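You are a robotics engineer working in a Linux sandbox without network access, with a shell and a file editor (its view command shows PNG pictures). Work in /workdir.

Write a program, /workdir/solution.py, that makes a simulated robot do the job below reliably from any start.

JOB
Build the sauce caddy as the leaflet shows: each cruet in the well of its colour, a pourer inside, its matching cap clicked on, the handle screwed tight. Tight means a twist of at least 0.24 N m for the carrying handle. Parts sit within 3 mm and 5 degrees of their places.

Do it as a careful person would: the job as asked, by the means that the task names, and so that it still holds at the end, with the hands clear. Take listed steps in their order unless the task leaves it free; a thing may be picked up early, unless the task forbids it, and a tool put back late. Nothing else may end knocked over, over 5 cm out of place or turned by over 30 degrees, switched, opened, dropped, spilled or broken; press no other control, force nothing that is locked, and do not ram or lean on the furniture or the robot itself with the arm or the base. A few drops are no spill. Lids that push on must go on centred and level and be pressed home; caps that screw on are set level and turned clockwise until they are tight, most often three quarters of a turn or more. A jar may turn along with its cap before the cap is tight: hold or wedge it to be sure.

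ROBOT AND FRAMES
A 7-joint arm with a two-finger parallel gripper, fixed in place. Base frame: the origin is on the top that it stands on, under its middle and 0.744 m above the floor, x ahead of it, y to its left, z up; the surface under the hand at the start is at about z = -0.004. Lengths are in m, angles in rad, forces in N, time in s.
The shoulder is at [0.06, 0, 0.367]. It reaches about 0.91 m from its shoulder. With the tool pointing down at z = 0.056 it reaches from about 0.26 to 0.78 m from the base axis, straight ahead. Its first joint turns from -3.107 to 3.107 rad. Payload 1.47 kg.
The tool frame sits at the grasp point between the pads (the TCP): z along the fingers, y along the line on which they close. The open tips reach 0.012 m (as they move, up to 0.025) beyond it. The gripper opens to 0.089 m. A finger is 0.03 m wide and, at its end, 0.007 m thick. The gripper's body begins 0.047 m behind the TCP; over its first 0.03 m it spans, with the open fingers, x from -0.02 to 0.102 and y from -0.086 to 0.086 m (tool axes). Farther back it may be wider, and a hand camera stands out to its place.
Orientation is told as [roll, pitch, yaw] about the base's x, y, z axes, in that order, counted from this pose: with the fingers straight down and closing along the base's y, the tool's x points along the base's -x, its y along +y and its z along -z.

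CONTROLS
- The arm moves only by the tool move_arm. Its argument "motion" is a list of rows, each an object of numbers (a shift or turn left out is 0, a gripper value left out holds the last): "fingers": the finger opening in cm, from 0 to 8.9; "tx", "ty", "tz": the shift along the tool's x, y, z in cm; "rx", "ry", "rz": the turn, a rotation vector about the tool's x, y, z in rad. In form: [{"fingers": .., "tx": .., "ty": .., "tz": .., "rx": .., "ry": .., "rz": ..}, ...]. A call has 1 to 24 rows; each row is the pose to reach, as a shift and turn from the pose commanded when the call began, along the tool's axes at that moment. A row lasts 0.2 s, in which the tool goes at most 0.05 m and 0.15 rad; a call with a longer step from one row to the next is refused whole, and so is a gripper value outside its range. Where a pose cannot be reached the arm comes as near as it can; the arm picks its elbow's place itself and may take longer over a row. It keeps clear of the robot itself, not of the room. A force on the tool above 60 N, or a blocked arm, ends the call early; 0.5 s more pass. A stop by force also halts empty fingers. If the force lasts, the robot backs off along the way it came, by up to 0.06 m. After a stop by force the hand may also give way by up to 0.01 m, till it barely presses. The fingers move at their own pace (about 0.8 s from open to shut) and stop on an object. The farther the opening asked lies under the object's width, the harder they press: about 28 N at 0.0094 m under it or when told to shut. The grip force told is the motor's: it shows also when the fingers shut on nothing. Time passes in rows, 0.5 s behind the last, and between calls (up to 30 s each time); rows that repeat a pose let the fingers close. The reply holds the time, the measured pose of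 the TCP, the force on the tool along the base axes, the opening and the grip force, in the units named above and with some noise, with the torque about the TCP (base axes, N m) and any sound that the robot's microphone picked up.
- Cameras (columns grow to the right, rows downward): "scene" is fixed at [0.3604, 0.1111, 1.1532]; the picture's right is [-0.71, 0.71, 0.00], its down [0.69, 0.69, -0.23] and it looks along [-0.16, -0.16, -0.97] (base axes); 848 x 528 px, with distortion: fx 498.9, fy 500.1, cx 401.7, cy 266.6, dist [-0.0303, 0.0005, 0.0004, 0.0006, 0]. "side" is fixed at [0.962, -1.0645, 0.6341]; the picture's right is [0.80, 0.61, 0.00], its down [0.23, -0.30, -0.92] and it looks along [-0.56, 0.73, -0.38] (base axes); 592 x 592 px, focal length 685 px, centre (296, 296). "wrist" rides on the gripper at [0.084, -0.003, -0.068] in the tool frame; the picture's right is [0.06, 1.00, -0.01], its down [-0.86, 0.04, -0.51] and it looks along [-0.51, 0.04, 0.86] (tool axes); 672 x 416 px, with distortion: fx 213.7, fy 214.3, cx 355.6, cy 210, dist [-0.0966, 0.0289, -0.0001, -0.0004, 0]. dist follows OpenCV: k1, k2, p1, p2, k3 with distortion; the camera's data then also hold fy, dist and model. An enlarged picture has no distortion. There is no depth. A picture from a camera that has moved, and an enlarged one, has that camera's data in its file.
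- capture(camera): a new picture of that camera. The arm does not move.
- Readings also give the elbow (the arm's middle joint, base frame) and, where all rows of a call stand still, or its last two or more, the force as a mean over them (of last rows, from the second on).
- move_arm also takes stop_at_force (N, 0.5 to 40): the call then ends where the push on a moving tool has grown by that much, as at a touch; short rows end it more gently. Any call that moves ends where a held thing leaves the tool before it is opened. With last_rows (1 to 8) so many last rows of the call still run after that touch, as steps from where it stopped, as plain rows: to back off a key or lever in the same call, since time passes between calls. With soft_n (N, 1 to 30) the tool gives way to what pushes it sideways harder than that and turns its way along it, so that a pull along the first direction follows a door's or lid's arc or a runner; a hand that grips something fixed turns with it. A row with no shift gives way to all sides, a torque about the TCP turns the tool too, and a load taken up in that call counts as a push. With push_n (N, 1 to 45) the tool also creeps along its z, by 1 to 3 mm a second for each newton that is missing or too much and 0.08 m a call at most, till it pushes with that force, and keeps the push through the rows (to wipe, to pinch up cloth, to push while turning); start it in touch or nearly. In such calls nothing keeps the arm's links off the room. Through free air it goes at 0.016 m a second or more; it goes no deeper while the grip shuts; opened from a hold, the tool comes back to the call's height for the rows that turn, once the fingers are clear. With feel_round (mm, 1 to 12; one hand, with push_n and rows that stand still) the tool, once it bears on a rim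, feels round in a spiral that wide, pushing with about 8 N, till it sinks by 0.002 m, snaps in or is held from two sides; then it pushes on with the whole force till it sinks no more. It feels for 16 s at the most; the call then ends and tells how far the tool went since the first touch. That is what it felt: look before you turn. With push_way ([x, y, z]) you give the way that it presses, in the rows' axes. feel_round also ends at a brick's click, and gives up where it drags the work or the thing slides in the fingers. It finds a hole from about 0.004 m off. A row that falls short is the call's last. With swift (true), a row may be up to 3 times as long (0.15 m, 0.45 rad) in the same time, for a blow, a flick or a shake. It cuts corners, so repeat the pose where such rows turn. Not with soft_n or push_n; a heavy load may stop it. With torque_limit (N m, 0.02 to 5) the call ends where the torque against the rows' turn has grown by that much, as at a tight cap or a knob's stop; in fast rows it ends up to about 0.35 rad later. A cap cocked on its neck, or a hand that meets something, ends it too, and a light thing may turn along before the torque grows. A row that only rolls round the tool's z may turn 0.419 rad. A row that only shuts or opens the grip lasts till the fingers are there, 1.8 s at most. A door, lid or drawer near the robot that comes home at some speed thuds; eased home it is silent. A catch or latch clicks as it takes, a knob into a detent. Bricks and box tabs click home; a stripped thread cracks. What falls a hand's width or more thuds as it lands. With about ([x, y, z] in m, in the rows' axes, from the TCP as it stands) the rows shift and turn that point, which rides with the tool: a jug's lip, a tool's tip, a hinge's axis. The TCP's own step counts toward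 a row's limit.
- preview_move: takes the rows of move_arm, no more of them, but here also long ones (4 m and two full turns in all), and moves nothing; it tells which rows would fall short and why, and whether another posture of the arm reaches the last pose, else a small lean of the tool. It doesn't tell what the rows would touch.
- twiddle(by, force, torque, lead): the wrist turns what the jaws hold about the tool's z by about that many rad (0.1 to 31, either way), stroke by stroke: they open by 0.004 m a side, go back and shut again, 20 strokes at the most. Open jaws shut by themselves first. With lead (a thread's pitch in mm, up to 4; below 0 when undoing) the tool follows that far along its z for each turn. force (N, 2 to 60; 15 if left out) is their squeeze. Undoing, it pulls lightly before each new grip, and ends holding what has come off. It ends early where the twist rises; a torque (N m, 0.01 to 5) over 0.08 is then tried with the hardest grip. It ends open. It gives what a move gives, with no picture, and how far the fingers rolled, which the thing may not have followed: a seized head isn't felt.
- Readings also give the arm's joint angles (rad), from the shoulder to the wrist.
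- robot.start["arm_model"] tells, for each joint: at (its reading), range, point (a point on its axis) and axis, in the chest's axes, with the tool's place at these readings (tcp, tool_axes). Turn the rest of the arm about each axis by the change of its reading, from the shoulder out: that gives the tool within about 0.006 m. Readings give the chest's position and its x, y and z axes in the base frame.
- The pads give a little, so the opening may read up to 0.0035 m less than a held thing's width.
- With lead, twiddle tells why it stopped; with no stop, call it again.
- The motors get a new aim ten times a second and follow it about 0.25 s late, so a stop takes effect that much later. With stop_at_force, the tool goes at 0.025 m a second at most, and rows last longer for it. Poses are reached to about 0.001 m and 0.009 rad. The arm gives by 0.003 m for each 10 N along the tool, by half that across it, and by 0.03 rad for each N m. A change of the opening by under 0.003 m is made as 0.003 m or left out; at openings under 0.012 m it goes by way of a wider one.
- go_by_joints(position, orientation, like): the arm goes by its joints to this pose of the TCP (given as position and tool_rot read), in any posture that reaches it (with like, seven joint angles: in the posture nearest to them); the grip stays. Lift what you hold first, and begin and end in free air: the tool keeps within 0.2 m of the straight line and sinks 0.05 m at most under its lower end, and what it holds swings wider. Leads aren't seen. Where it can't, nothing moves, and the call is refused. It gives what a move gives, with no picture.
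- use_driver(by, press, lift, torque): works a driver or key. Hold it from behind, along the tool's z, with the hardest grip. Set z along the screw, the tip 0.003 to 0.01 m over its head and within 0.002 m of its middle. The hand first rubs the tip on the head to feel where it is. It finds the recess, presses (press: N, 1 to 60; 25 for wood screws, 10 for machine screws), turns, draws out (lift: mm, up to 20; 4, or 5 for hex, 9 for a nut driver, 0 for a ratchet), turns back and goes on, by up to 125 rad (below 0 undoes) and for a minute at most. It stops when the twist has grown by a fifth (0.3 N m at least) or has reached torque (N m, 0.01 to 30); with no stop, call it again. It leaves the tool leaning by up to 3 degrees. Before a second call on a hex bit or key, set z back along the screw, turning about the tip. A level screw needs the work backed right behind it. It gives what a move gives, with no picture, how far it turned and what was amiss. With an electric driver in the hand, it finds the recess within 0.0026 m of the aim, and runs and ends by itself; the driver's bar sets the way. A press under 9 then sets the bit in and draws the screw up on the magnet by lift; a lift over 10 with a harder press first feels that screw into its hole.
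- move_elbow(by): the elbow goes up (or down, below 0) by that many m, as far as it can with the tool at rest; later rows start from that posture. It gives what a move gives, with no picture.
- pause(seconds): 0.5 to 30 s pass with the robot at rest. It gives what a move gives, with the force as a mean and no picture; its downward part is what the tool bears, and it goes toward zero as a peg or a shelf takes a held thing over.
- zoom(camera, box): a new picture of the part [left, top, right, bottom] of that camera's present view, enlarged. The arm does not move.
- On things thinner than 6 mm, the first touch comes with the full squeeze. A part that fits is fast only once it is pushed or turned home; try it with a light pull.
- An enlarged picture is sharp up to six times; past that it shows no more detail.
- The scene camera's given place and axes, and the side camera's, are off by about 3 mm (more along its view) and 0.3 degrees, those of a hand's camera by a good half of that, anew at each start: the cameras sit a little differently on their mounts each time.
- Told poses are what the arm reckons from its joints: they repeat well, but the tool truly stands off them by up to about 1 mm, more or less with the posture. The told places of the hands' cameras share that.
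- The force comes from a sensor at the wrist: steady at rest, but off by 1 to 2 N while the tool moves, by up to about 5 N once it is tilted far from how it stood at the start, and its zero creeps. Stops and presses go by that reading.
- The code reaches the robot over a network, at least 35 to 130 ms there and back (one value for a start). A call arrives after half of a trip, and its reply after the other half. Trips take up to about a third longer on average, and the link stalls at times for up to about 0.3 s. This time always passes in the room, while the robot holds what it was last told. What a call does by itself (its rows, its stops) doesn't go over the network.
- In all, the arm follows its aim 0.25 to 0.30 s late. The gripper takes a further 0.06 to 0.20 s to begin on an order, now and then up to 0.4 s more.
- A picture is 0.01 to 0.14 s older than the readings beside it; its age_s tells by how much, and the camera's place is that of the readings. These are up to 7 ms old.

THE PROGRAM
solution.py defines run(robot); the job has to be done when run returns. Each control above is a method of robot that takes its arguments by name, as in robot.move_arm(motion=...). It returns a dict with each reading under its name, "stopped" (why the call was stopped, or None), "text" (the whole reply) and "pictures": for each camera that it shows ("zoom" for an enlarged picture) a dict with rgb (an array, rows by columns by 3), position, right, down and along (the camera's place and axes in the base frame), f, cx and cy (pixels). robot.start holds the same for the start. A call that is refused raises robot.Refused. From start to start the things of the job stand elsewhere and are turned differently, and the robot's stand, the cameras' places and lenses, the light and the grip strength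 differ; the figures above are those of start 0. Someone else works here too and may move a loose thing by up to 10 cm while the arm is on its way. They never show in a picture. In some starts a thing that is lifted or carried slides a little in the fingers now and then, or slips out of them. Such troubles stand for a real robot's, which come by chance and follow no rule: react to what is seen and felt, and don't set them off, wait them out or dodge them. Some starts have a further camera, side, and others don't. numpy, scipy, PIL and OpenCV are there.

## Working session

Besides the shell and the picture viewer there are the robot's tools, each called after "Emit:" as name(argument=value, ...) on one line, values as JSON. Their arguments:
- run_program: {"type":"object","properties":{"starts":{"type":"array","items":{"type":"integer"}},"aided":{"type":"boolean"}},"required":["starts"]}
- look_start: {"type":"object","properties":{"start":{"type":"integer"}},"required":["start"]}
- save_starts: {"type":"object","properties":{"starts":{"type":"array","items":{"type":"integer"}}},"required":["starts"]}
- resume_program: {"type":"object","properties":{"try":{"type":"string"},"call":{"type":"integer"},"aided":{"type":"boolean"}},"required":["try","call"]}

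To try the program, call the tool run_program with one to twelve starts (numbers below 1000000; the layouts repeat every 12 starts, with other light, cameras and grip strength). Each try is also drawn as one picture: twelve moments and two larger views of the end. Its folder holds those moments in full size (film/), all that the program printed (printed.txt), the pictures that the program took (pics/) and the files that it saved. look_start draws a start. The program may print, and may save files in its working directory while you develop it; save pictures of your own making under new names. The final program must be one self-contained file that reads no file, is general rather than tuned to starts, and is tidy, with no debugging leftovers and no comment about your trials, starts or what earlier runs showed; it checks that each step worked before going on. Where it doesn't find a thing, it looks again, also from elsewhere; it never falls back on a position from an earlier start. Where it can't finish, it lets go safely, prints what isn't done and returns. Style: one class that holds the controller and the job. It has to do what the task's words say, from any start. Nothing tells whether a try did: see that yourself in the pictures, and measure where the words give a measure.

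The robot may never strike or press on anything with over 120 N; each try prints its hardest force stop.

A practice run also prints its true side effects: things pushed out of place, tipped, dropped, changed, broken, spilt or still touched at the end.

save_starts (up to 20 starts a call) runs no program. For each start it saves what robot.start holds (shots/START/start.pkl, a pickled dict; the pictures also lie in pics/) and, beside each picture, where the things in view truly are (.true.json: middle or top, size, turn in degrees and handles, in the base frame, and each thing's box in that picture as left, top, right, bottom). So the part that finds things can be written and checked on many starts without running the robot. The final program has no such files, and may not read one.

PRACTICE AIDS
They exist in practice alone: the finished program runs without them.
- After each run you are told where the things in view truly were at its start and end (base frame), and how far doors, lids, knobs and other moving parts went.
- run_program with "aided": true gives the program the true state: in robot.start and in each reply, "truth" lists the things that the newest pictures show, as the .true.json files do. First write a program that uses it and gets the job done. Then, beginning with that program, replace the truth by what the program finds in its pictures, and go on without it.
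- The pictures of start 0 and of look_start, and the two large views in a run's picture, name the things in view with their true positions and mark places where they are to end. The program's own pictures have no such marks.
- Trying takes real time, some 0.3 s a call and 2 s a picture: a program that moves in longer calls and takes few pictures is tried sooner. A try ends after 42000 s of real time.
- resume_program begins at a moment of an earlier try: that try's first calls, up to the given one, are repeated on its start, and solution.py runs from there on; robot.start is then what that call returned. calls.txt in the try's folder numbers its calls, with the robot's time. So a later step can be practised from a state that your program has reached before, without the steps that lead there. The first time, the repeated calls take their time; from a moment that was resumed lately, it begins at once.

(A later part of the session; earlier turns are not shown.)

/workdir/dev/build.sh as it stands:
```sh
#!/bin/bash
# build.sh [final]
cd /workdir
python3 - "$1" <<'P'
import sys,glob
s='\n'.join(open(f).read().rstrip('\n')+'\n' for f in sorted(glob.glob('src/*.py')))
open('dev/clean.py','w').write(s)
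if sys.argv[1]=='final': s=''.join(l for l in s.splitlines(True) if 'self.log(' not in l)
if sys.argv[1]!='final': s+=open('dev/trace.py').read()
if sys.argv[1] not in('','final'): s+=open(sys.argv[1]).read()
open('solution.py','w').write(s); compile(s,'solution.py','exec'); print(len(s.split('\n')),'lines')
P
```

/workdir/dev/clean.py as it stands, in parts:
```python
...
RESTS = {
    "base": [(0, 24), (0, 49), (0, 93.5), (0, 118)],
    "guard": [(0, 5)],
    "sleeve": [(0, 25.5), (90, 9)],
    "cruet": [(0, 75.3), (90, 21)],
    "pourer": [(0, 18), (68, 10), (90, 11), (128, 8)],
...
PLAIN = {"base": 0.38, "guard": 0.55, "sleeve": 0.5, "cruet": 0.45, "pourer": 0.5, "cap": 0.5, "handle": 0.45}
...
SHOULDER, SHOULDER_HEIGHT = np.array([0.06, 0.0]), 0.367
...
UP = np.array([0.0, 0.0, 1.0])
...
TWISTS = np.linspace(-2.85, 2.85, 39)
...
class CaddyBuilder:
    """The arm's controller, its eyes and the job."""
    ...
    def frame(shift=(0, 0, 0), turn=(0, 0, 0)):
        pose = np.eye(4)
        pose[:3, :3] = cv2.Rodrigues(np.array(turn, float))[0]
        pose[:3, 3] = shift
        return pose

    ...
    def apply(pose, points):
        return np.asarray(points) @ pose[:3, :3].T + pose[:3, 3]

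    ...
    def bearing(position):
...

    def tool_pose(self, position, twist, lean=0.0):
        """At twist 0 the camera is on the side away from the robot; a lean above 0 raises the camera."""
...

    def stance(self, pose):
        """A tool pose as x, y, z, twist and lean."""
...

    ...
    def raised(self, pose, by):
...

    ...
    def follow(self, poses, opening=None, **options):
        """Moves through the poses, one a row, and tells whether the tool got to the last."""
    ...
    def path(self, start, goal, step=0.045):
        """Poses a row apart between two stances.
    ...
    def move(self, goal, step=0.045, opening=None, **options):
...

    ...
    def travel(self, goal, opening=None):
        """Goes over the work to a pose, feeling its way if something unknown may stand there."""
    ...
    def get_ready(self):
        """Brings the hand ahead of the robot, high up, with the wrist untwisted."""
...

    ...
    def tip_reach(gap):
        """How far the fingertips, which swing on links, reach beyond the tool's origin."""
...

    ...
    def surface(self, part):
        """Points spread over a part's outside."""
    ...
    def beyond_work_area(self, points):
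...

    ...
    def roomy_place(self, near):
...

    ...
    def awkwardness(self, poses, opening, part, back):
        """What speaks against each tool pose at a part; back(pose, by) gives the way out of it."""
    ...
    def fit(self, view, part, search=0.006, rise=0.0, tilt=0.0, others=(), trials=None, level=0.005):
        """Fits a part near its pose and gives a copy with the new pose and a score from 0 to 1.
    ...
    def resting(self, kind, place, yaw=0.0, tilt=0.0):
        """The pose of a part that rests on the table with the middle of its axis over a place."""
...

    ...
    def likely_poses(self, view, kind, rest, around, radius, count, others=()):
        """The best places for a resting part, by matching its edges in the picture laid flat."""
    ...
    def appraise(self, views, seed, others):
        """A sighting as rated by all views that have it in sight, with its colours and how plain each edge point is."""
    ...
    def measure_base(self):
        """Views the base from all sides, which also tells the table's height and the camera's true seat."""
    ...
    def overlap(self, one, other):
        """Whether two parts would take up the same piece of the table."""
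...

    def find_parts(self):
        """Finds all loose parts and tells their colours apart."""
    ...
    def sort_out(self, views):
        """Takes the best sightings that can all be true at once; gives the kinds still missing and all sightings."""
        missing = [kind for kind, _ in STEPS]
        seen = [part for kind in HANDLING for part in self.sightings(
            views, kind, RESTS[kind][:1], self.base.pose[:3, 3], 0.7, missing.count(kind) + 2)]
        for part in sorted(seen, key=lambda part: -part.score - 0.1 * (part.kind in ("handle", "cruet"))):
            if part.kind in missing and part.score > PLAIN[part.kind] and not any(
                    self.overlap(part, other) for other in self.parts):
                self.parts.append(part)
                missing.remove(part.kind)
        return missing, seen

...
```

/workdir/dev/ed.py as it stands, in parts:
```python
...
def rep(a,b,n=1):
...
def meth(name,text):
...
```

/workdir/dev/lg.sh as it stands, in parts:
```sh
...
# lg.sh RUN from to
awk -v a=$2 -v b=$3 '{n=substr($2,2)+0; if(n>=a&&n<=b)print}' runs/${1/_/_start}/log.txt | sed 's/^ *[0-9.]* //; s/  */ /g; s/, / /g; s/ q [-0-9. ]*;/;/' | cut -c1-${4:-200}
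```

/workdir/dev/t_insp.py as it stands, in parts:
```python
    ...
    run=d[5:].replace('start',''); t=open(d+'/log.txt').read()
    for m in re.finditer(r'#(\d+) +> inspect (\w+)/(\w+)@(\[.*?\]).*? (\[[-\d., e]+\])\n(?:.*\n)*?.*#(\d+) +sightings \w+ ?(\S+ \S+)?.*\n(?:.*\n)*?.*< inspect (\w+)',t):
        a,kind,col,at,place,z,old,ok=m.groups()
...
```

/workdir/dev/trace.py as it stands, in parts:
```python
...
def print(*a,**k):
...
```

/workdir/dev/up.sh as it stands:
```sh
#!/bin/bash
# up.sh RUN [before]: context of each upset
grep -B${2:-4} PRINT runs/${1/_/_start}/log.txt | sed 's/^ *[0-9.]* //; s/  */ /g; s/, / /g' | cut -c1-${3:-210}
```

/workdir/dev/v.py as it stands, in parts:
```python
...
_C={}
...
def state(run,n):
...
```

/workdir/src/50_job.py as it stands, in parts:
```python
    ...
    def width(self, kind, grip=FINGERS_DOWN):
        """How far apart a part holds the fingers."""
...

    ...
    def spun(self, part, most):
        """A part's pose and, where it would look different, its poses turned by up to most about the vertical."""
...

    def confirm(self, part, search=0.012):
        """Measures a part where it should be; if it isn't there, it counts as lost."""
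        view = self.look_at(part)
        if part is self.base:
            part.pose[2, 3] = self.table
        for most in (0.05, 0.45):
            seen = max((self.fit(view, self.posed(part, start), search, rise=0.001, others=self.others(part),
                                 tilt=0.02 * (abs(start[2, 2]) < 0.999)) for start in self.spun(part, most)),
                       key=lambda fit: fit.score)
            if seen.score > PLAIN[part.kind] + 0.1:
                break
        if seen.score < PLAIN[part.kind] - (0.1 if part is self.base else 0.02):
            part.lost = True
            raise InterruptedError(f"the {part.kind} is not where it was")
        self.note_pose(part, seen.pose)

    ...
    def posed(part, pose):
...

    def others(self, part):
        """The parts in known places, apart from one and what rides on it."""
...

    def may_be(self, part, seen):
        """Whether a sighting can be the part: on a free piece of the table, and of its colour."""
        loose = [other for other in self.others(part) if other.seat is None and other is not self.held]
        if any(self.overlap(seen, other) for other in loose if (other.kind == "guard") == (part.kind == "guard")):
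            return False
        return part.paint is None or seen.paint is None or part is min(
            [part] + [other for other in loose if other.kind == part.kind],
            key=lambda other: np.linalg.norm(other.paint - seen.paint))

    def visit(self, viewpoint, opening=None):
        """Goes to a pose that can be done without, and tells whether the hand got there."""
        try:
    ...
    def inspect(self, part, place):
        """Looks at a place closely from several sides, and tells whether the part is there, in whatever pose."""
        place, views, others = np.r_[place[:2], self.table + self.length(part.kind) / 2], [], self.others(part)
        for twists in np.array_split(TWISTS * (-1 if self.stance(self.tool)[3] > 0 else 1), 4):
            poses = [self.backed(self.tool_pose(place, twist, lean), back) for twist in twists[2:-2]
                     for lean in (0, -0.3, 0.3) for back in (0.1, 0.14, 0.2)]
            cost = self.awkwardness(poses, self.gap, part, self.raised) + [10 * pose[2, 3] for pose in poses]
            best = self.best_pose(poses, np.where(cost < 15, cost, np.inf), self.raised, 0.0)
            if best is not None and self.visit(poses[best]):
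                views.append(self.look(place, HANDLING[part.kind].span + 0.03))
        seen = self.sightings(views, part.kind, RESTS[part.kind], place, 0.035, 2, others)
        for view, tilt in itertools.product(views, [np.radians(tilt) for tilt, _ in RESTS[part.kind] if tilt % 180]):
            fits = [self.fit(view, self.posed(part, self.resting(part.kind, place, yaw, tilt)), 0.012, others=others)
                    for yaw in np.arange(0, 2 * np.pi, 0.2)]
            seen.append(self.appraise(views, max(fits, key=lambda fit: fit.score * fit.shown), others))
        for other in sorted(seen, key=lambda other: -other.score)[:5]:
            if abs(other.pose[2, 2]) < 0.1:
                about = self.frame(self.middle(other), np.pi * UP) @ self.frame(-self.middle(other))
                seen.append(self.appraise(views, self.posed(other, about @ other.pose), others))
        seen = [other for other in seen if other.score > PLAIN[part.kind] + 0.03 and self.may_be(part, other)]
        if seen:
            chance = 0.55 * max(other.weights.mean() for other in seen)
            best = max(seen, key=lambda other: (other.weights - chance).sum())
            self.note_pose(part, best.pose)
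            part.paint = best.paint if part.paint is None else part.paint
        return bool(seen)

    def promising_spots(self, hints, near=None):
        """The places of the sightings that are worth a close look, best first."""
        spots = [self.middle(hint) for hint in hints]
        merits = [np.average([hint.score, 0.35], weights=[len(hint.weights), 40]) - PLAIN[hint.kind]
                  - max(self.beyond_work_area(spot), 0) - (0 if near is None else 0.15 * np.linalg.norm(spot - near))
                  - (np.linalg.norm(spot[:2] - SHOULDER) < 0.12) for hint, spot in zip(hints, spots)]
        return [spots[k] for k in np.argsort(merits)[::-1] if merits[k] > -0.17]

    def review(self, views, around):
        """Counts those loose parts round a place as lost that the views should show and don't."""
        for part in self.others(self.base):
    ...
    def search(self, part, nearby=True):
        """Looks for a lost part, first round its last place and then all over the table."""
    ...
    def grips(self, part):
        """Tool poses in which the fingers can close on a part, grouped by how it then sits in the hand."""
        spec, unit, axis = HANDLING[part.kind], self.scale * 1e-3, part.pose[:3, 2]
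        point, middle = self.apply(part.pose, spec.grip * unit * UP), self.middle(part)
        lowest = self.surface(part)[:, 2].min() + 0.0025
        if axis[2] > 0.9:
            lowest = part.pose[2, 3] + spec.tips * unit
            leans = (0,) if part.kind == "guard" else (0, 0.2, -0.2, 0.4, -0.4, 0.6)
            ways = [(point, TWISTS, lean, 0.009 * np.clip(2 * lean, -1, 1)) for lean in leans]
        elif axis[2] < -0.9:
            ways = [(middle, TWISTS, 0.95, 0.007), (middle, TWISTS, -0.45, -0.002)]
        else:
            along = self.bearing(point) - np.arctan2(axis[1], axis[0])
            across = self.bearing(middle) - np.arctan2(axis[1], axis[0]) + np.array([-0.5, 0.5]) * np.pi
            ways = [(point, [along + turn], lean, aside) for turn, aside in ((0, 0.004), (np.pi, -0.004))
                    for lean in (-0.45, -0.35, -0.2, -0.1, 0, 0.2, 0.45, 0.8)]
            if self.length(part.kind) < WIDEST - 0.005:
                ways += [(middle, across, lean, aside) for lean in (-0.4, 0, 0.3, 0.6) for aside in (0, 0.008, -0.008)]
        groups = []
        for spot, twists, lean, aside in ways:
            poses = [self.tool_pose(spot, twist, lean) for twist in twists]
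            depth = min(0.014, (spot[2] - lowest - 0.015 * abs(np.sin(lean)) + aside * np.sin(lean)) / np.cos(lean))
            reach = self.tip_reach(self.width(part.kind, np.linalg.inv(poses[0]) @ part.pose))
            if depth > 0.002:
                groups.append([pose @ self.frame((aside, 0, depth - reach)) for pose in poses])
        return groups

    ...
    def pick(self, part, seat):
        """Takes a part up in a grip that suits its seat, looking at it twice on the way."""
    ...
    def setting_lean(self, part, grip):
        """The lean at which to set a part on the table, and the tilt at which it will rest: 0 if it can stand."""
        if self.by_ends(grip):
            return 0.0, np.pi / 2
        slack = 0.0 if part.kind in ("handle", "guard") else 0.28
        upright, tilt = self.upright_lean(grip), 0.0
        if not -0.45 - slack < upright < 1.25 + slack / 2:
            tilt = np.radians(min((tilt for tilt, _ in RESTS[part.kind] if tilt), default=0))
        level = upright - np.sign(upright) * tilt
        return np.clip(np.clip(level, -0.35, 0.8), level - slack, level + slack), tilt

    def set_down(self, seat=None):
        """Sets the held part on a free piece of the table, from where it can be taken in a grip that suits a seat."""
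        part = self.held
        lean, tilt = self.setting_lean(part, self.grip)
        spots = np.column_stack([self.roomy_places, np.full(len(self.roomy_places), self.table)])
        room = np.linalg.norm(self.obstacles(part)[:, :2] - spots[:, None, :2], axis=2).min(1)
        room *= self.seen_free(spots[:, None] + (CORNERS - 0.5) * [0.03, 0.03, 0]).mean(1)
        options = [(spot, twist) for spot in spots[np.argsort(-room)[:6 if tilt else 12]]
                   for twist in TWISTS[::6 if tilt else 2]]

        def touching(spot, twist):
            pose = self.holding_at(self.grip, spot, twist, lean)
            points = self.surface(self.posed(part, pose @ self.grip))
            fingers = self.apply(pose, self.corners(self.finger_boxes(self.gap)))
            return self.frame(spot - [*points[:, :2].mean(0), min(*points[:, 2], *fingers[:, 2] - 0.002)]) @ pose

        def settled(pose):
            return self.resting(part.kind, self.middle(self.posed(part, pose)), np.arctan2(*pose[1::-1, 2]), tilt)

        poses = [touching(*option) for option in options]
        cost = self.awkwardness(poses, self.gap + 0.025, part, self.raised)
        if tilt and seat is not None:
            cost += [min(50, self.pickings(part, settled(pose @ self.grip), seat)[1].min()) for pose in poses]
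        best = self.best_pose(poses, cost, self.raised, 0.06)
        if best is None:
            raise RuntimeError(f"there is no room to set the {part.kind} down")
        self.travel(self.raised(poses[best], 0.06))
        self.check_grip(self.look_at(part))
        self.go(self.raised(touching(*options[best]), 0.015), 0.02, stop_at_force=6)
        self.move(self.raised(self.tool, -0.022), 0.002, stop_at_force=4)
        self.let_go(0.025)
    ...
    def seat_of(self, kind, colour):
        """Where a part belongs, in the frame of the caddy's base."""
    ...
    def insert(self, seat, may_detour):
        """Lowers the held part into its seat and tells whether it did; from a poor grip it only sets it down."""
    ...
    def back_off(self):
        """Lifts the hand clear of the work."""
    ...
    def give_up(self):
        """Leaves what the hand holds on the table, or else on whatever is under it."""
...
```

```bash
cd /workdir; cat > /tmp/e.py <<'E'
import sys; sys.path.insert(0,'dev')
from ed import *
meth('sightings','''    def best_fit(self, view, part, starts, search, **options):
        """The best of the fits from several poses."""
        return max((self.fit(view, self.posed(part, start), search, **options) for start in starts), key=self.merit)

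    @staticmethod
    def merit(fit):
        return fit.score * fit.shown ** 0.5

    def propped(self, part):
        """A resting part's poses with one side raised, as when it has fallen onto something."""
        middle, guard = self.middle(part), part.kind == "guard"
        ways = np.arctan2(part.pose[1, 1], part.pose[0, 1]) + np.linspace(0, 2 * np.pi, 14 if guard else 2, False)
        poses = [self.frame(middle, (angle * np.cos(way), angle * np.sin(way), 0)) @ self.frame(-middle) @ start
                 for start in self.spun(part, 0 if guard else 0.05) for way in ways
                 for angle in np.arange(0.1, 0.4 if guard else 0.6, 0.07)]
        return [self.raised(pose, self.table - self.surface(self.posed(part, pose))[:, 2].min()) for pose in poses]

    def sightings(self, views, kind, around, radius, count, others=(), upset=True):
        """Where the views show a part of a kind, best first; unless upset, it rests in its usual way."""
        guesses = [(view, SimpleNamespace(kind=kind, pose=pose))
                   for view in views for rest in RESTS[kind][:None if upset else 1]
                   for pose in self.likely_poses(view, kind, rest, around, radius, count, others)]
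        seeds = [self.best_fit(view, guess, self.spun(guess, 0.05 * (kind != "base")), 0.003, others=others)
                 for view, guess in guesses]
        seeds = sorted((seed for seed in seeds if seed.shown > 0.5 and seed.match), key=self.merit, reverse=True)
        if upset and kind in ("guard", "handle") and seeds and seeds[0].score < PLAIN[kind] + 0.17:
            flat = [seed for seed in seeds if kind == "guard" or abs(seed.pose[2, 2]) < 0.1]
            seeds += [self.best_fit(seed.match.view, seed, self.propped(seed), 0.016, tilt=0.03, others=others)
                      for seed in flat[:5]]
        found = []
        for seed in sorted(seeds, key=self.merit, reverse=True):
            if seed.score > min(PLAIN[kind] - 0.12, 0.38) and not any(
                    np.linalg.norm(self.middle(seed) - self.middle(other)) < 0.008
                    and seed.pose[:3, 2] @ other.pose[:3, 2] > 0.996 for other in found):
                found.append(self.appraise(views, seed, others))
        return sorted(found, key=lambda part: -part.score)
''')
rep('''views, kind, RESTS[kind][:1], self.base.pose[:3, 3], 0.7, missing.count(kind) + 2)]''','''views, kind, self.base.pose[:3, 3], 0.7, missing.count(kind) + 2, upset=False)]''')
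rep('''self.sightings(views, part.kind, RESTS[part.kind], ''','''self.sightings(views, part.kind, ''',2)
rep('''            fits = [self.fit(view, self.posed(part, self.resting(part.kind, place, yaw, tilt)), 0.012, others=others)
                    for yaw in np.arange(0, 2 * np.pi, 0.2)]
            seen.append(self.appraise(views, max(fits, key=lambda fit: fit.score * fit.shown), others))
''','''            starts = [self.resting(part.kind, place, yaw, tilt) for yaw in np.arange(0, 2 * np.pi, 0.2)]
            seen.append(self.appraise(views, self.best_fit(view, part, starts, 0.012, others=others), others))
''')
rep('''            seen = max((self.fit(view, self.posed(part, start), search, rise=0.001, others=self.others(part),
                                 tilt=0.02 * (abs(start[2, 2]) < 0.999)) for start in self.spun(part, most)),
                       key=lambda fit: fit.score)
''','''            seen = self.best_fit(view, part, self.spun(part, most), search, others=self.others(part),
                                 rise=0.001, tilt=0.02 * (abs(part.pose[2, 2]) < 0.999))
''')
meth('may_be','''    def may_be(self, part, seen):
        """Whether a sighting can be the part: of its colour, and not where another one of its size is."""
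        if part.kind == "guard" or part.kind == "handle" and abs(seen.pose[2, 2]) < 0.9:
            return np.linalg.norm((self.middle(seen) - self.base.pose[:3, 3])[:2]) > 0.09
        loose = [other for other in self.others(part) if other.seat is None and other is not self.held]
        if any(self.overlap(seen, other) for other in loose if other.kind != "guard"):
            return False
        return part.paint is None or seen.paint is None or part is min(
            [part] + [other for other in loose if other.kind == part.kind],
            key=lambda other: np.linalg.norm(other.paint - seen.paint))
''')
meth('promising_spots','''    def promising_spots(self, hints, near=None):
        """The places of the sightings that are worth a close look, those in the work area first."""
        spots = np.reshape([self.middle(hint) for hint in hints], (-1, 3))
        merits = np.array([np.average([hint.score, 0.35], weights=[len(hint.weights), 40]) - PLAIN[hint.kind]
                           for hint in hints]) - (np.linalg.norm(spots[:, :2] - SHOULDER, axis=1) < 0.12)
        if near is not None:
            merits -= 0.15 * np.linalg.norm(spots - near, axis=1)
        beyond = np.maximum(self.beyond_work_area(spots), 0)
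        return [spots[k] for k in np.argsort(beyond - merits) if merits[k] - 0.5 * beyond[k] > -0.17]
''')
rep('''        return np.clip(np.clip(level, -0.35, 0.8), level - slack, level + slack), tilt
''','''        if level + slack < -0.45:
            return -0.35, abs(upright + 0.35)
        return np.clip(np.clip(level, -0.35, 0.8), level - slack, level + slack), tilt
''')
rep('''        if axis[2] > 0.9:
            lowest = part.pose''','''        along = self.bearing(point) - np.arctan2(axis[1], axis[0])
        if part.kind == "guard" and axis[2] < 0.998:
            hub = self.apply(part.pose, (spec.tips * unit + self.tip_reach(self.width("guard"))) * UP)
            return [[self.tool_pose(hub, along + turn, -np.cos(turn) * np.arccos(axis[2]))] for turn in (0, np.pi)]
        if axis[2] > 0.9:
            lowest = part.pose''')
rep('''            along = self.bearing(point) - np.arctan2(axis[1], axis[0])
            across''','''            across''')
E
python3 /tmp/e.py; dev/build.sh; cat dev/t_drop.py; cat dev/t_insp.py
cat > /tmp/t2.py <<'E'
import sys,time; sys.path.insert(0,'dev')
from v import *
def show(b,H): print(' '.join('%.2f/%d%s t%.0f'%(h.score,len(h.weights),(b.middle(h)*1e3).round(),np.degrees(np.arccos(h.pose[2,2]))) for h in H[:4]))
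def go(run,c0,c1,kind,around,rad,count,**k):
    ns=[n for n,d in enumerate(views(run)) if c0<d['call']<=c1]; b,_=state(run,ns[-1]); vs=[state(run,n)[1] for n in ns]
    t=time.time(); H=b.sightings(vs,kind,np.array(around),rad,count,[p for p in b.parts if p.kind!=kind],**k); print(run,len(ns),'%.0fs'%(time.time()-t),end=' '); show(b,H)
if __name__=='__main__':
    go('027_7201',25,54,'handle',[.363,.091,0],.7,3,upset=False)
    go('027_7201',71,89,'handle',[.363,.091,0],.9,6)
    go('027_7206',390,399,'handle',[.11,-.36,0],.2,6)
    go('027_7206',399,414,'handle',[.23,-.446,0],.035,2)
E
python3 /tmp/t2.py
```

```text
1695 lines

def _drop(b,part,rng):
    places=b.roomy_places[np.linalg.norm(b.roomy_places-b.base.pose[:2,3],axis=1)>0.16]
    place=places[rng.integers(len(places))]; tw=np.clip(b.stance(b.tool)[3],-2,2)
    b.travel(b.tool_pose([*place,rng.uniform(0.12,0.16)],tw,rng.uniform(0.1,0.5)))
    d=np.r_[rng.normal(0,0.008,2),0]
    b.held=None; b.follow([b.frame(d*k)@b.tool for k in (1,2,3)],b.gap+0.02)
    part.pose=b.tool@b.grip; part.pose=b.resting(part.kind,b.middle(part)); part.lost=True
    print('dropped',part.kind,b.middle(part).round(3))
def _truth(b,robot,part):
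    t=robot.capture(camera='scene').get('truth') or []
    t=t['things'] if isinstance(t,dict) else t
    t=[x for x in t if x['name'].endswith(part.kind) and (part.colour or '') in x['name']]
    if t:
        x=min(t,key=lambda x:np.linalg.norm(x['centre']-b.middle(part))); _log('TRUTH',{k:v for k,v in x.items() if k not in('box','handles')},'mine',b.middle(part),part)
def _run(robot):
    b=CaddyBuilder(robot); b.get_ready(); b.measure_base(); b.find_parts()
    rng=np.random.default_rng(int(b.scale*1e5))
    for kind in KINDS:
        ps=[p for p in b.parts if p.kind==kind and p.pose[2,2]>.9 or kind=='handle'==p.kind]
        if not ps: continue
        part=ps[rng.integers(len(ps))]; seat=b.seat_of(kind,part.colour or ('red' if kind=='pourer' else None)); b.tried=[]; dropped=False
        try:
            for attempt in range(8):
                try:
                    for o in b.parts:
                        if o.lost: b.search(o)
                    if dropped and (part.pose[2,2]>.9 or kind=='handle'): print('RECOVERED',kind,attempt); break
                    if not b.held: b.pick(part,seat)
                    if not dropped: dropped=True; _drop(b,part,rng); continue
                    b.set_down(seat); b.inspect(part,b.middle(part))
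                except InterruptedError as e: print('upset',e); b.back_off()
            else: raise RuntimeError('attempts')
        except RuntimeError as e:
            print('FAILED',kind,e); b.give_up(); b.back_off()
            if part.lost: b.parts.remove(part)
KINDS='cap pourer sleeve cruet cap pourer'.split()
import sys,time,re; sys.path.insert(0,'dev')
from v import *
import v as V
def desc(b,p): return '%.2f%st%dy%d'%(p.score,np.round(b.middle(p)[:2]*1e3).astype(int).tolist(),np.degrees(np.arccos(np.clip(p.pose[2,2],-1,1))),np.degrees(np.arctan2(p.pose[1,2],p.pose[0,2])))
for d in sorted(sum((glob.glob(f'runs/{a}*') for a in sys.argv[1:]),[])):
    run=d[5:].replace('start',''); t=open(d+'/log.txt').read()
    for m in re.finditer(r'#(\d+) +> inspect (\w+)/(\w+)@(\[.*?\]).*? (\[[-\d., e]+\])\n(?:.*\n)*?.*#(\d+) +sightings \w+ ?(\S+ \S+)?.*\n(?:.*\n)*?.*< inspect (\w+)',t):
        a,kind,col,at,place,z,old,ok=m.groups()
        if ok=='True' and old and 't' not in old: continue
        ns=[i for i,x in enumerate(views(run)) if int(a)<x['call']<=int(z)]
        if not ns: continue
        vs=[state(run,n)[1] for n in ns]; b,_=state(run,ns[0]); place=np.array(eval(place)); t0=time.time()
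        others=[p for p in b.parts if not(p.kind==kind and np.linalg.norm(p.pose[:3,3]*1e3-eval(at))<1)]
        seen=[]
        for v in vs:
            for tilt,_ in RESTS[kind]:
                if 0<tilt<180:
                    seed=max((b.fit(v,SimpleNamespace(kind=kind,pose=b.resting(kind,place,yaw,np.radians(tilt))),.012,others=others) for yaw in np.arange(0,2*np.pi,.2)),key=lambda f:f.score*f.shown)
                    seen.append(b.appraise(vs,seed,others))
        seen.sort(key=lambda p:-p.score)
        print(run,a,kind,ok,old,'|',' '.join(desc(b,p) for p in seen[:2]),'%.0fs'%(time.time()-t0),flush=True)
    V._C.clear()
027_7201 12 31s 0.52/180[ 520. -348.    9.] t87 0.35/147[ 28. 334.   9.] t87
027_7201 8 28s 0.52/368[ 520. -346.    9.] t87 0.44/85[820. 444.  17.] t78 0.43/373[ 522. -339.   12.] t93 0.41/371[ 518. -340.   14.] t82
027_7206 4 14s 0.58/407[ 228. -439.   23.] t113 0.45/367[ 229. -440.   19.] t105 0.43/342[ 230. -445.   12.] t93 0.40/335[ 230. -446.    9.] t88
027_7206 4 9s 0.68/1455[ 228. -441.   23.] t112 0.34/977[ 230. -440.    9.] t87 0.31/1116[ 230. -436.   14.] t97 0.29/1026[ 233. -441.   12.] t92
```

```bash
cd /workdir; cat > dev/t_prop.py <<'E'

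def _drop(b,part,rng):
    small=[p for p in b.parts if p.kind in('cap','pourer') and p.pose[2,2]>.9 and np.linalg.norm((p.pose-b.base.pose)[:2,3])>.2 and np.linalg.norm(b.roomy_places-p.pose[:2,3],axis=1).min()<.05]
    cr=np.array([p.pose[:2,3] for p in b.parts if p.kind=='cruet'])
    small.sort(key=lambda p:-np.linalg.norm(cr-p.pose[:2,3],axis=1).min()+rng.normal(0,.04))
    q=small[0].pose[:2,3]; u=b.base.pose[:2,3]*.5+b.roomy_place(q)*.5-q; u/=np.linalg.norm(u)
    tw=np.clip(b.stance(b.tool)[3],-2,2); lean=b.setting_lean(part,b.grip)[0] if part.kind=='guard' else 0.1
    P=b.tool_pose([*q,b.table+.1],tw,lean); m=b.middle(b.posed(part,P@b.grip)); ax=(P@b.grip)[:2,2]
    P[:2,3]+=q+(u*.06 if part.kind=='guard' else ax*.025)-m[:2]
    b.travel(P); b.move(b.raised(P,-.045),.01,stop_at_force=3)
    b.held=None; b.follow([b.tool]*3,b.gap+0.03); b.go(b.raised(b.tool,.06))
    part.pose=b.resting(part.kind,b.middle(part)); part.lost=True
    print('dropped',part.kind,b.middle(part).round(3))
def _run(robot):
    b=CaddyBuilder(robot); b.get_ready(); b.measure_base(); b.find_parts()
    rng=np.random.default_rng(int(b.scale*1e5))
    for kind in KINDS:
        ps=[p for p in b.parts if p.kind==kind]
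        if not ps: continue
        part=ps[0]; seat=b.seat_of(kind,None); b.tried=[]; dropped=False
        try:
            for attempt in range(6):
                try:
                    while lost:=[o for o in (part,*b.parts) if o.lost]: b.search(lost[0])
                    if dropped: print(' tilt %.0f'%np.degrees(np.arccos(min(1,part.pose[2,2]))))
                    if not b.held: b.pick(part,seat)
                    if not dropped: dropped=True; _drop(b,part,rng); continue
                    b.set_down(seat); print('RECOVERED',kind,attempt,b.inspect(part,b.middle(part))); break
                except InterruptedError as e: print('upset',e); b.back_off()
            else: raise RuntimeError('attempts')
        except RuntimeError as e:
            print('FAILED',kind,e); b.give_up(); b.back_off()
            b.parts=[p for p in b.parts if not p.lost]
KINDS='guard handle guard handle guard'.split()
E
dev/build.sh dev/t_prop.py
```

```text
1729 lines
```

Emit:
run_program(starts=[180,182,183,187,191])

```text
start 180: the program ran to its end; ended at 766 s after 358 calls; force stops 0; side effects: none; picture: runs/028_start180/film.png
truly, at the start (base frame, m): round caddy base middle [0.284, 0.102, 0.036], turned -37.0 degrees; steel sleeve middle [0.2, -0.094, 0.01], turned 53.0 degrees; five-ring guard middle [0.554, -0.08, 0.005], turned -34.0 degrees; white cruet middle [0.433, 0.156, 0.037], turned -173.0 degrees; pourer middle [0.457, -0.282, 0.012], turned 0.0 degrees; black cruet middle [0.194, 0.233, 0.037], turned 27.0 degrees; pourer middle [0.339, -0.179, 0.012], turned 40.0 degrees; yellow cruet middle [0.366, -0.124, 0.037], turned -26.0 degrees; pourer middle [0.144, 0.356, 0.012], turned -15.0 degrees; red cruet middle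 [0.186, 0.404, 0.037], turned 67.0 degrees; pourer middle [0.238, 0.312, 0.012], turned -26.0 degrees; green cruet middle [0.077, 0.302, 0.037], turned 16.0 degrees; pourer middle [0.207, -0.292, 0.012], turned 141.0 degrees; carrying handle middle [0.407, -0.05, 0.014], turned 32.0 degrees; white cruet cap middle [0.416, -0.19, 0.014], turned -23.0 degrees; black cruet cap middle [0.077, 0.4, 0.014], turned -94.0 degrees
truly, at the end (base frame, m): round caddy base middle [0.284, 0.102, 0.036], turned -37.0 degrees; steel sleeve middle [0.2, -0.094, 0.01], turned 53.0 degrees; five-ring guard middle [0.433, -0.108, 0.041], turned -105.0 degrees; white cruet middle [0.432, 0.157, 0.037], turned -174.0 degrees; pourer middle [0.457, -0.282, 0.012], turned 0.0 degrees; black cruet middle [0.194, 0.233, 0.037], turned 27.0 degrees; pourer middle [0.339, -0.179, 0.012], turned 40.0 degrees; yellow cruet middle [0.37, -0.133, 0.037], turned -23.0 degrees; pourer middle [0.144, 0.356, 0.012], turned -15.0 degrees; red cruet middle [0.186, 0.404, 0.037], turned 67.0 degrees; pourer middle [0.238, 0.312, 0.012], turned -26.0 degrees; green cruet middle [0.077, 0.302, 0.037], turned 16.0 degrees; pourer middle [0.207, -0.292, 0.012], turned 141.0 degrees; carrying handle middle [0.444, -0.172, 0.046], turned -39.0 degrees; white cruet cap middle [0.415, -0.191, 0.014], turned -23.0 degrees; black cruet cap middle [0.077, 0.4, 0.014], turned -94.0 degrees
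upset the hand did not get where it was sent
 tilt 0
upset the hand did not get where it was sent
 tilt 1
RECOVERED guard 2 True
dropped handle [ 0.442 -0.17   0.044]
FAILED handle the handle was not found
dropped guard [ 0.433 -0.11   0.005]
FAILED guard the guard was not found

start 182: the program ran to its end; ended at 744 s after 416 calls; force stops 1, the hardest at 76 N; side effects: caddy guard is still touched; picture: runs/028_start182/film.png
truly, at the start (base frame, m): round caddy base middle [0.311, -0.114, 0.036], turned -99.0 degrees; steel sleeve middle [0.435, -0.227, 0.012], turned -29.0 degrees; five-ring guard middle [0.472, -0.394, 0.007], turned -62.0 degrees; white cruet middle [0.328, 0.039, 0.037], turned -116.0 degrees; pourer middle [0.135, -0.48, 0.013], turned -58.0 degrees; black cruet middle [0.398, 0.235, 0.037], turned 7.0 degrees; pourer middle [0.349, 0.101, 0.013], turned -21.0 degrees; yellow cruet middle [0.425, 0.03, 0.037], turned 143.0 degrees; pourer middle [0.236, -0.453, 0.013], turned 144.0 degrees; red cruet middle [0.417, 0.094, 0.037], turned -34.0 degrees; pourer middle [0.195, -0.26, 0.013], turned -170.0 degrees; green cruet middle [0.227, 0.01, 0.037], turned -36.0 degrees; pourer middle [0.25, 0.196, 0.013], turned 74.0 degrees; carrying handle middle [0.25, -0.396, 0.015], turned -30.0 degrees; white cruet cap middle [0.008, -0.341, 0.015], turned -89.0 degrees; black cruet cap middle [0.111, -0.247, 0.015], turned 134.0 degrees
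truly, at the end (base frame, m): round caddy base middle [0.311, -0.114, 0.036], turned -99.0 degrees; steel sleeve middle [0.435, -0.227, 0.012], turned -29.0 degrees; five-ring guard middle [0.309, -0.382, 0.067], turned -178.0 degrees; white cruet middle [0.322, 0.03, 0.037], turned -115.0 degrees; pourer middle [0.135, -0.48, 0.013], turned -58.0 degrees; black cruet middle [0.398, 0.235, 0.037], turned 7.0 degrees; pourer middle [0.37, 0.134, 0.011], turned 163.0 degrees; yellow cruet middle [0.427, 0.031, 0.037], turned 143.0 degrees; pourer middle [0.21, -0.394, 0.011], turned 51.0 degrees; red cruet middle [0.417, 0.094, 0.037], turned -34.0 degrees; pourer middle [0.195, -0.26, 0.013], turned -170.0 degrees; green cruet middle [0.227, 0.01, 0.037], turned -36.0 degrees; pourer middle [0.25, 0.196, 0.013], turned 74.0 degrees; carrying handle middle [0.377, 0.085, 0.014], turned 17.0 degrees; white cruet cap middle [0.008, -0.341, 0.015], turned -89.0 degrees; black cruet cap middle [0.111, -0.247, 0.015], turned 134.0 degrees
dropped guard [ 0.244 -0.393  0.006]
 tilt 23
upset the hand did not get where it was sent
 tilt 1
RECOVERED guard 2 True
dropped handle [ 0.214 -0.451  0.043]
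 tilt 88
RECOVERED handle 1 True
upset the hand did not get where it was sent
 tilt 1
upset the hand did not get where it was sent
 tilt 0
RECOVERED guard 2 True
dropped handle [0.349 0.1   0.043]
 tilt 87
FAILED handle the handle is out of reach
; u=b.base.pose[:2,3]*.5+b.roomy_place(q)*.5-q; u/=np.linalg.norm(u)
      ~~~~~^^^
IndexError: list index out of range

start 183: the program ran to its end; ended at 692 s after 298 calls; force stops 0; side effects: none; picture: runs/028_start183/film.png
truly, at the start (base frame, m): round caddy base middle [0.279, -0.288, 0.039], turned -84.0 degrees; steel sleeve middle [0.37, -0.455, 0.013], turned 180.0 degrees; five-ring guard middle [0.325, -0.575, 0.008], turned -18.0 degrees; white cruet middle [0.277, 0.015, 0.04], turned -112.0 degrees; pourer middle [0.097, -0.485, 0.015], turned -22.0 degrees; black cruet middle [0.223, -0.105, 0.04], turned -93.0 degrees; pourer middle [0.149, -0.682, 0.015], turned 55.0 degrees; yellow cruet middle [0.397, -0.189, 0.04], turned -25.0 degrees; pourer middle [0.144, -0.377, 0.015], turned -78.0 degrees; red cruet middle [0.153, -0.166, 0.04], turned 153.0 degrees; pourer middle [0.299, -0.069, 0.015], turned -109.0 degrees; green cruet middle [0.443, -0.07, 0.04], turned 15.0 degrees; pourer middle [0.116, -0.255, 0.015], turned 156.0 degrees; carrying handle middle [0.405, -0.358, 0.016], turned -114.0 degrees; white cruet cap middle [0.297, 0.123, 0.017], turned 179.0 degrees; black cruet cap middle [0.141, -0.564, 0.017], turned 141.0 degrees
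truly, at the end (base frame, m): round caddy base middle [0.279, -0.288, 0.039], turned -84.0 degrees; steel sleeve middle [0.37, -0.455, 0.013], turned 180.0 degrees; five-ring guard middle [0.205, -0.44, 0.042], turned -31.0 degrees; white cruet middle [0.277, 0.015, 0.04], turned -112.0 degrees; pourer middle [0.097, -0.485, 0.015], turned -22.0 degrees; black cruet middle [0.223, -0.105, 0.04], turned -93.0 degrees; pourer middle [0.149, -0.682, 0.015], turned 55.0 degrees; yellow cruet middle [0.397, -0.189, 0.04], turned -25.0 degrees; pourer middle [0.144, -0.377, 0.015], turned -78.0 degrees; red cruet middle [0.153, -0.166, 0.04], turned 153.0 degrees; pourer middle [0.299, -0.069, 0.015], turned -109.0 degrees; green cruet middle [0.443, -0.07, 0.04], turned 15.0 degrees; pourer middle [0.116, -0.255, 0.015], turned 156.0 degrees; carrying handle middle [0.193, -0.485, 0.05], turned -155.0 degrees; white cruet cap middle [0.297, 0.123, 0.017], turned 179.0 degrees; black cruet cap middle [0.141, -0.564, 0.017], turned 141.0 degrees
dropped guard [ 0.203 -0.446  0.008]
FAILED guard the guard was not found
dropped handle [ 0.191 -0.485  0.047]
FAILED handle the handle was not found

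start 187: the program ran to its end; ended at 904 s after 421 calls; force stops 0; side effects: none; picture: runs/028_start187/film.png
truly, at the start (base frame, m): round caddy base middle [0.296, -0.285, 0.034], turned -104.0 degrees; steel sleeve middle [0.419, -0.133, 0.01], turned 139.0 degrees; five-ring guard middle [0.39, -0.565, 0.005], turned -89.0 degrees; white cruet middle [0.423, -0.351, 0.035], turned 112.0 degrees; pourer middle [0.21, -0.488, 0.011], turned -75.0 degrees; black cruet middle [0.102, -0.235, 0.035], turned -6.0 degrees; pourer middle [0.168, -0.305, 0.011], turned -140.0 degrees; yellow cruet middle [0.367, 0.143, 0.035], turned -112.0 degrees; pourer middle [0.252, -0.165, 0.011], turned -12.0 degrees; red cruet middle [0.4, 0.017, 0.035], turned -118.0 degrees; pourer middle [0.277, -0.111, 0.011], turned -25.0 degrees; green cruet middle [0.203, -0.037, 0.035], turned -51.0 degrees; pourer middle [0.13, -0.484, 0.011], turned -57.0 degrees; carrying handle middle [0.052, -0.433, 0.013], turned 172.0 degrees; white cruet cap middle [0.134, -0.587, 0.013], turned 4.0 degrees; black cruet cap middle [0.255, -0.529, 0.013], turned 105.0 degrees
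truly, at the end (base frame, m): round caddy base middle [0.296, -0.285, 0.034], turned -104.0 degrees; steel sleeve middle [0.419, -0.133, 0.01], turned 139.0 degrees; five-ring guard middle [0.232, -0.45, 0.005], turned -111.0 degrees; white cruet middle [0.423, -0.351, 0.035], turned 112.0 degrees; pourer middle [0.173, -0.673, 0.011], turned 96.0 degrees; black cruet middle [0.102, -0.235, 0.035], turned -6.0 degrees; pourer middle [0.168, -0.305, 0.011], turned -140.0 degrees; yellow cruet middle [0.367, 0.143, 0.035], turned -112.0 degrees; pourer middle [0.252, -0.165, 0.011], turned -12.0 degrees; red cruet middle [0.4, 0.017, 0.035], turned -118.0 degrees; pourer middle [0.277, -0.111, 0.011], turned -25.0 degrees; green cruet middle [0.203, -0.037, 0.035], turned -51.0 degrees; pourer middle [0.13, -0.484, 0.011], turned -57.0 degrees; carrying handle middle [0.346, -0.435, 0.042], turned 126.0 degrees; white cruet cap middle [0.134, -0.587, 0.013], turned 4.0 degrees; black cruet cap middle [0.268, -0.539, 0.013], turned 105.0 degrees
dropped guard [ 0.237 -0.434  0.005]
FAILED guard the guard was not found
dropped handle [ 0.278 -0.53   0.043]
 tilt 121
upset the hand did not get where it was sent
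 tilt 88
RECOVERED handle 2 True
dropped handle [ 0.235 -0.539  0.043]
 tilt 87
RECOVERED handle 1 True

start 191: the program ran to its end; ended at 1389 s after 764 calls; force stops 0; side effects: none; picture: runs/028_start191/film.png
truly, at the start (base frame, m): round caddy base middle [0.422, 0.032, 0.026], turned -60.0 degrees; steel sleeve middle [0.463, -0.155, 0.004], turned -23.0 degrees; five-ring guard middle [0.634, -0.071, -0.001], turned -43.0 degrees; white cruet middle [0.368, 0.213, 0.027], turned -11.0 degrees; pourer middle [0.404, -0.152, 0.005], turned 106.0 degrees; black cruet middle [0.095, 0.273, 0.027], turned 61.0 degrees; pourer middle [0.429, -0.285, 0.005], turned 12.0 degrees; yellow cruet middle [0.203, 0.04, 0.027], turned -118.0 degrees; pourer middle [0.626, -0.267, 0.005], turned -47.0 degrees; red cruet middle [0.258, -0.093, 0.027], turned -46.0 degrees; pourer middle [0.227, 0.287, 0.005], turned -65.0 degrees; green cruet middle [0.274, 0.172, 0.027], turned -74.0 degrees; pourer middle [0.251, 0.226, 0.005], turned 23.0 degrees; carrying handle middle [0.372, -0.373, 0.007], turned -30.0 degrees; white cruet cap middle [0.539, -0.205, 0.007], turned -77.0 degrees; black cruet cap middle [0.31, -0.276, 0.007], turned -9.0 degrees
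truly, at the end (base frame, m): round caddy base middle [0.422, 0.032, 0.026], turned -60.0 degrees; steel sleeve middle [0.463, -0.154, 0.004], turned -24.0 degrees; five-ring guard middle [0.486, -0.221, -0.001], turned 49.0 degrees; white cruet middle [0.368, 0.213, 0.027], turned -11.0 degrees; pourer middle [0.405, -0.152, 0.005], turned 106.0 degrees; black cruet middle [0.095, 0.273, 0.027], turned 61.0 degrees; pourer middle [0.431, -0.321, 0.003], turned -77.0 degrees; yellow cruet middle [0.203, 0.04, 0.027], turned -118.0 degrees; pourer middle [0.626, -0.267, 0.005], turned -47.0 degrees; red cruet middle [0.258, -0.093, 0.027], turned -46.0 degrees; pourer middle [0.227, 0.287, 0.005], turned -65.0 degrees; green cruet middle [0.274, 0.172, 0.027], turned -74.0 degrees; pourer middle [0.251, 0.226, 0.005], turned 23.0 degrees; carrying handle middle [0.54, -0.09, 0.006], turned -3.0 degrees; white cruet cap middle [0.574, -0.202, 0.007], turned -79.0 degrees; black cruet cap middle [0.317, -0.269, 0.007], turned -8.0 degrees
dropped guard [ 0.513 -0.152 -0.001]
 tilt 14
upset the hand did not get where it was sent
 tilt 0
RECOVERED guard 2 True
dropped handle [ 0.532 -0.234  0.033]
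FAILED handle the cap was not found
dropped guard [ 0.424 -0.226 -0.001]
 tilt 11
RECOVERED guard 1 True
dropped handle [ 0.285 -0.285  0.033]
 tilt 87
RECOVERED handle 1 True
dropped guard [ 0.328 -0.22  -0.001]
 tilt 15
upset the hand did not get where it was sent
 tilt 0
RECOVERED guard 2 True
```

```bash
cd /workdir; for r in 180 182 187 191; do echo == $r; grep -B2 "PRINT upset" runs/028_start$r/log.txt | grep -v "PRINT\|^--" | awk 'NR%2==1' | sed 's/^ *[0-9.]* //; s/  */ /g; s/, / /g; s/ q [-0-9. ]*;/;/' | cut -c1-190; done; dev/up.sh 028_182 9 150 | head -10 | sed 's/ q [-0-9. ]*;/;/'; grep "sightings guard" runs/028_start18[037]/log.txt | sed 's/.*start//; s/.log.txt: *[0-9.]*//; s/  */ /g; s/, / /g' | cut -c1-120 | awk 'NF>4' | head -22
```

```text
== 180
#74 . m2 P[0.397 -0.136 0.109 0.11 0.008] g21.9 F [-2.3 0.4 25.9] Mz 0.01; 
#82 . m3 {'stop_at_force': 6} P[0.436 0.045 0.057 -0.146 0.007] g21.9 F [0.2 -0.4 -1.6] Mz 0.01; STOP stopped in row 3: the force
== 182
#126 . m3 {'stop_at_force': 6} P[0.431 -0.313 0.053 -0.149 -0.002] g21.2 F [-0.4 -0.5 -1.0] Mz 0.00; STOP stopped in row 3: the force
#288 . m2 P[0.338 0.042 0.104 -0.192 -0.007] g20.0 F [-0.4 0.2 -0.4] Mz 0.00; STOP stops so far: 1 the hardest at 76 N | stopped in row 2: the force on the tool passed its limit at 76 N (the
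#298 . m3 {'stop_at_force': 6} P[0.156 -0.332 0.059 -0.143 0.0] g20.0 F [-0.3 -0.3 -0.5] Mz -0.01; STOP stops so far: 1 the hardest at 76 N | stopped in row 3: the force
== 187
#279 . m3 {'stop_at_force': 6} P[0.184 -0.409 0.065 -0.999 0.583] g34.0 F [-1.3 -0.7 2.6] Mz 0.08; STOP stopped in row 3: the force
== 191
#152 . m3 {'stop_at_force': 6} P[0.308 -0.186 0.049 -0.151 0.002] g18.7 F [0.7 0.1 -1.4] Mz 0.00; STOP stopped in row 3: the force
#732 . m3 {'stop_at_force': 6} P[0.355 -0.092 0.044 -0.147 0.007] g19.2 F [1.5 -1.6 -1.2] Mz -0.03; STOP stopped in row 3: the force
#69 fit view24 guard 0.13 shown 0.75 d [2.3 1.7 -7.6] rot [0.152 -0.192 -0.012]
#69 fit view24 guard 0.12 shown 0.76 d [0.0 -0.1 0.2] rot [0.001 0.001 -0.003]
#69 fit view24 guard 0.12 shown 0.76 d [0.3 0.2 -0.1] rot [0.02 -0.022 0.003]
#70 . m2 P[0.467 -0.395 0.134 1.653 -0.005] g21.2 F [-0.5 -0.1 -1.4] Mz 0.00; 
#71 . m10 P[0.245 -0.394 0.135 1.722 -0.006] g21.2 F [-0.2 0.3 -0.9] Mz 0.00; 
#72 . m2 P[0.244 -0.394 0.098 1.719 0.003] g21.2 F [-0.4 0.1 -1.0] Mz -0.01; 
#73 . m5 {'stop_at_force': 3} P[0.244 -0.392 0.063 1.719 -0.005] g21.2 F [-0.6 0.0 -1.2] Mz 0.00; STOP stopped in row
#74 . m3 P[0.244 -0.393 0.063 1.719 -0.005] g51.5 F [-0.3 0.0 0.5] Mz 0.01; 
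#75 . m2 P[0.244 -0.393 0.123 1.719 -0.005] g51.5 F [-0.5 0.1 0.6] Mz 0.00; 
#75 PRINT dropped guard [0.244 -0.393 0.006]
180 #55 sightings guard 0.87/2047[551 -85] 0.41/1067[613 -164] 0.41/2294[281 96] 0.41/1432[494 -168] 0.40/3348[454 -56] 
180 #110 sightings guard 0.87/2230[545 -26]
180 #271 sightings guard 0.51/2119[427 -110] 0.48/2131[425 -106]
180 #292 sightings guard 0.39/2057[427 -110]
180 #306 sightings guard 0.63/4149[427 -109] 0.41/4168[425 -108] 0.39/3643[420 -16]
180 #319 sightings guard 0.30/1663[416 -105]
180 #336 sightings guard 0.44/1058[429 -107]
183 #55 sightings guard 0.83/938[326 -580] 0.45/4100[281 -287] 0.43/4145[288 -282] 0.40/4088[275 -300] 0.38/1142[224 -57
183 #84 sightings guard 0.41/2113[203 -446] 0.39/2051[204 -444] 0.38/2066[201 -445] 0.33/2204[206 -450]
183 #118 sightings guard 0.46/4056[203 -446] 0.46/4171[202 -446] 0.43/4047[203 -444] 0.43/3924[201 -446]
183 #130 sightings guard 0.49/3474[201 -445] 0.47/3254[201 -445] 0.46/2870[207 -439] 0.45/3025[204 -444] 0.42/3069[202 -
183 #143 sightings guard 0.52/3553[201 -447] 0.46/2962[201 -445] 0.45/2608[203 -440] 0.42/3066[201 -444]
183 #161 sightings guard 0.40/0[200 -475] 0.39/266[192 -485]
187 #66 sightings guard 0.83/984[383 -568] 0.52/4054[298 -285] 0.49/4058[288 -297] 0.44/4072[310 -284] 0.37/1112[290 -57
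187 #113 sightings guard 0.47/2264[235 -433] 0.44/2276[238 -430] 0.43/2284[239 -435] 0.38/2278[236 -435]
187 #149 sightings guard 0.50/4454[237 -435] 0.46/4494[238 -435] 0.46/4355[239 -431]
187 #161 sightings guard 0.50/2855[242 -429] 0.41/2558[251 -423] 0.40/2568[254 -432] 0.38/2481[300 -505] 0.32/2119[309 -
187 #173 sightings guard 0.50/1955[249 -430] 0.43/2248[238 -433] 0.42/1876[251 -440] 0.41/1927[257 -429] 0.40/1824[258 -
187 #192 sightings guard 0.51/360[230 -461]
```

```bash
cd /workdir; cat > /tmp/e.py <<'E'
import sys; sys.path.insert(0,'dev')
from ed import *
rep('''        options = [(spot, twist) for spot in spots[np.argsort(-room)[:6 if tilt else 12]]
                   for twist in TWISTS[::6 if tilt else 2]]
''','''        roomiest, twists = np.argsort(-room)[:6 if tilt else 12], TWISTS[::6 if tilt else 2]
        options = list(itertools.product(spots[roomiest], twists))
        needed = np.linalg.norm(self.surface(part) - self.middle(part), axis=1).max() + 0.008
''')
rep('''        cost = self.awkwardness(poses, self.gap + 0.025, part, self.raised)
''','''        cost = self.awkwardness(poses, self.gap + 0.025, part, self.raised)
        cost += np.repeat(1000 * np.maximum(needed - room[roomiest], 0), len(twists))
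''')
meth('propped','''    def fit_propped(self, seed, others):
        """Fits a resting part anew with one side raised, as when it has fallen onto something."""
        middle, view = self.middle(seed), seed.match.view
        ways = np.arctan2(*seed.pose[1::-1, 1]) + np.linspace(0, 2 * np.pi, 16 if seed.kind == "guard" else 2, False)
        poses = [self.frame(middle, (angle * np.cos(way), angle * np.sin(way), 0)) @ self.frame(-middle) @ seed.pose
                 for way in ways for angle in np.arange(0.1, 0.6, 0.08)]
        poses = [self.raised(pose, self.table - self.surface(self.posed(seed, pose))[:, 2].min()) for pose in poses]
        for search in (0.02, 0.008, 0.003):
            seed = self.best_fit(view, seed, poses, search, rise=0.002, tilt=0.05, others=others)
            poses = self.spun(seed, 0.1)
        return seed
''')
rep('''            seeds += [self.best_fit(seed.match.view, seed, self.propped(seed), 0.016, tilt=0.03, others=others)
                      for seed in flat[:5]]
''','''            seeds += [self.fit_propped(seed, others) for seed in flat[:5]]
''')
E
python3 /tmp/e.py; dev/build.sh; cat > /tmp/t3.py <<'E'
import sys; sys.path.insert(0,'/tmp')
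from t2 import *
import v as V
go('027_7206',399,414,'handle',[.23,-.446,0],.035,2); V._C.clear()
go('028_180',258,271,'guard',[.433,-.11,0],.2,6); go('028_180',271,292,'guard',[.427,-.11,0],.035,2); V._C.clear()
go('028_183',72,84,'guard',[.203,-.446,0],.2,6); go('028_183',84,103,'guard',[.203,-.446,0],.035,2); V._C.clear()
go('028_187',100,113,'guard',[.237,-.434,0],.2,6); go('028_187',113,135,'guard',[.235,-.433,0],.035,2)
E
python3 /tmp/t3.py
```

```text
1699 lines
027_7206 4 5s 0.68/1462[ 228. -441.   23.] t111 0.34/977[ 230. -440.    9.] t87 0.33/1037[ 230. -436.   13.] t95 0.28/1032[ 234. -442.   13.] t91
028_180 4 24s 0.84/2141[ 427. -108.   39.] t27
028_180 4 22s 0.67/2044[ 428. -108.   40.] t27
028_183 4 24s 0.45/2195[ 202. -447.   33.] t12 0.41/2133[ 203. -446.   30.] t15 0.37/2090[ 204. -443.   30.] t13 0.37/2224[ 203. -444.   35.] t15
028_183 3 21s 
028_187 4 24s 0.59/2274[ 236. -434.   31.] t9 0.55/2278[ 237. -434.   32.] t13 0.43/2151[ 242. -433.   21.] t7 0.43/2143[ 235. -431.   23.] t5
028_187 4 22s 
```

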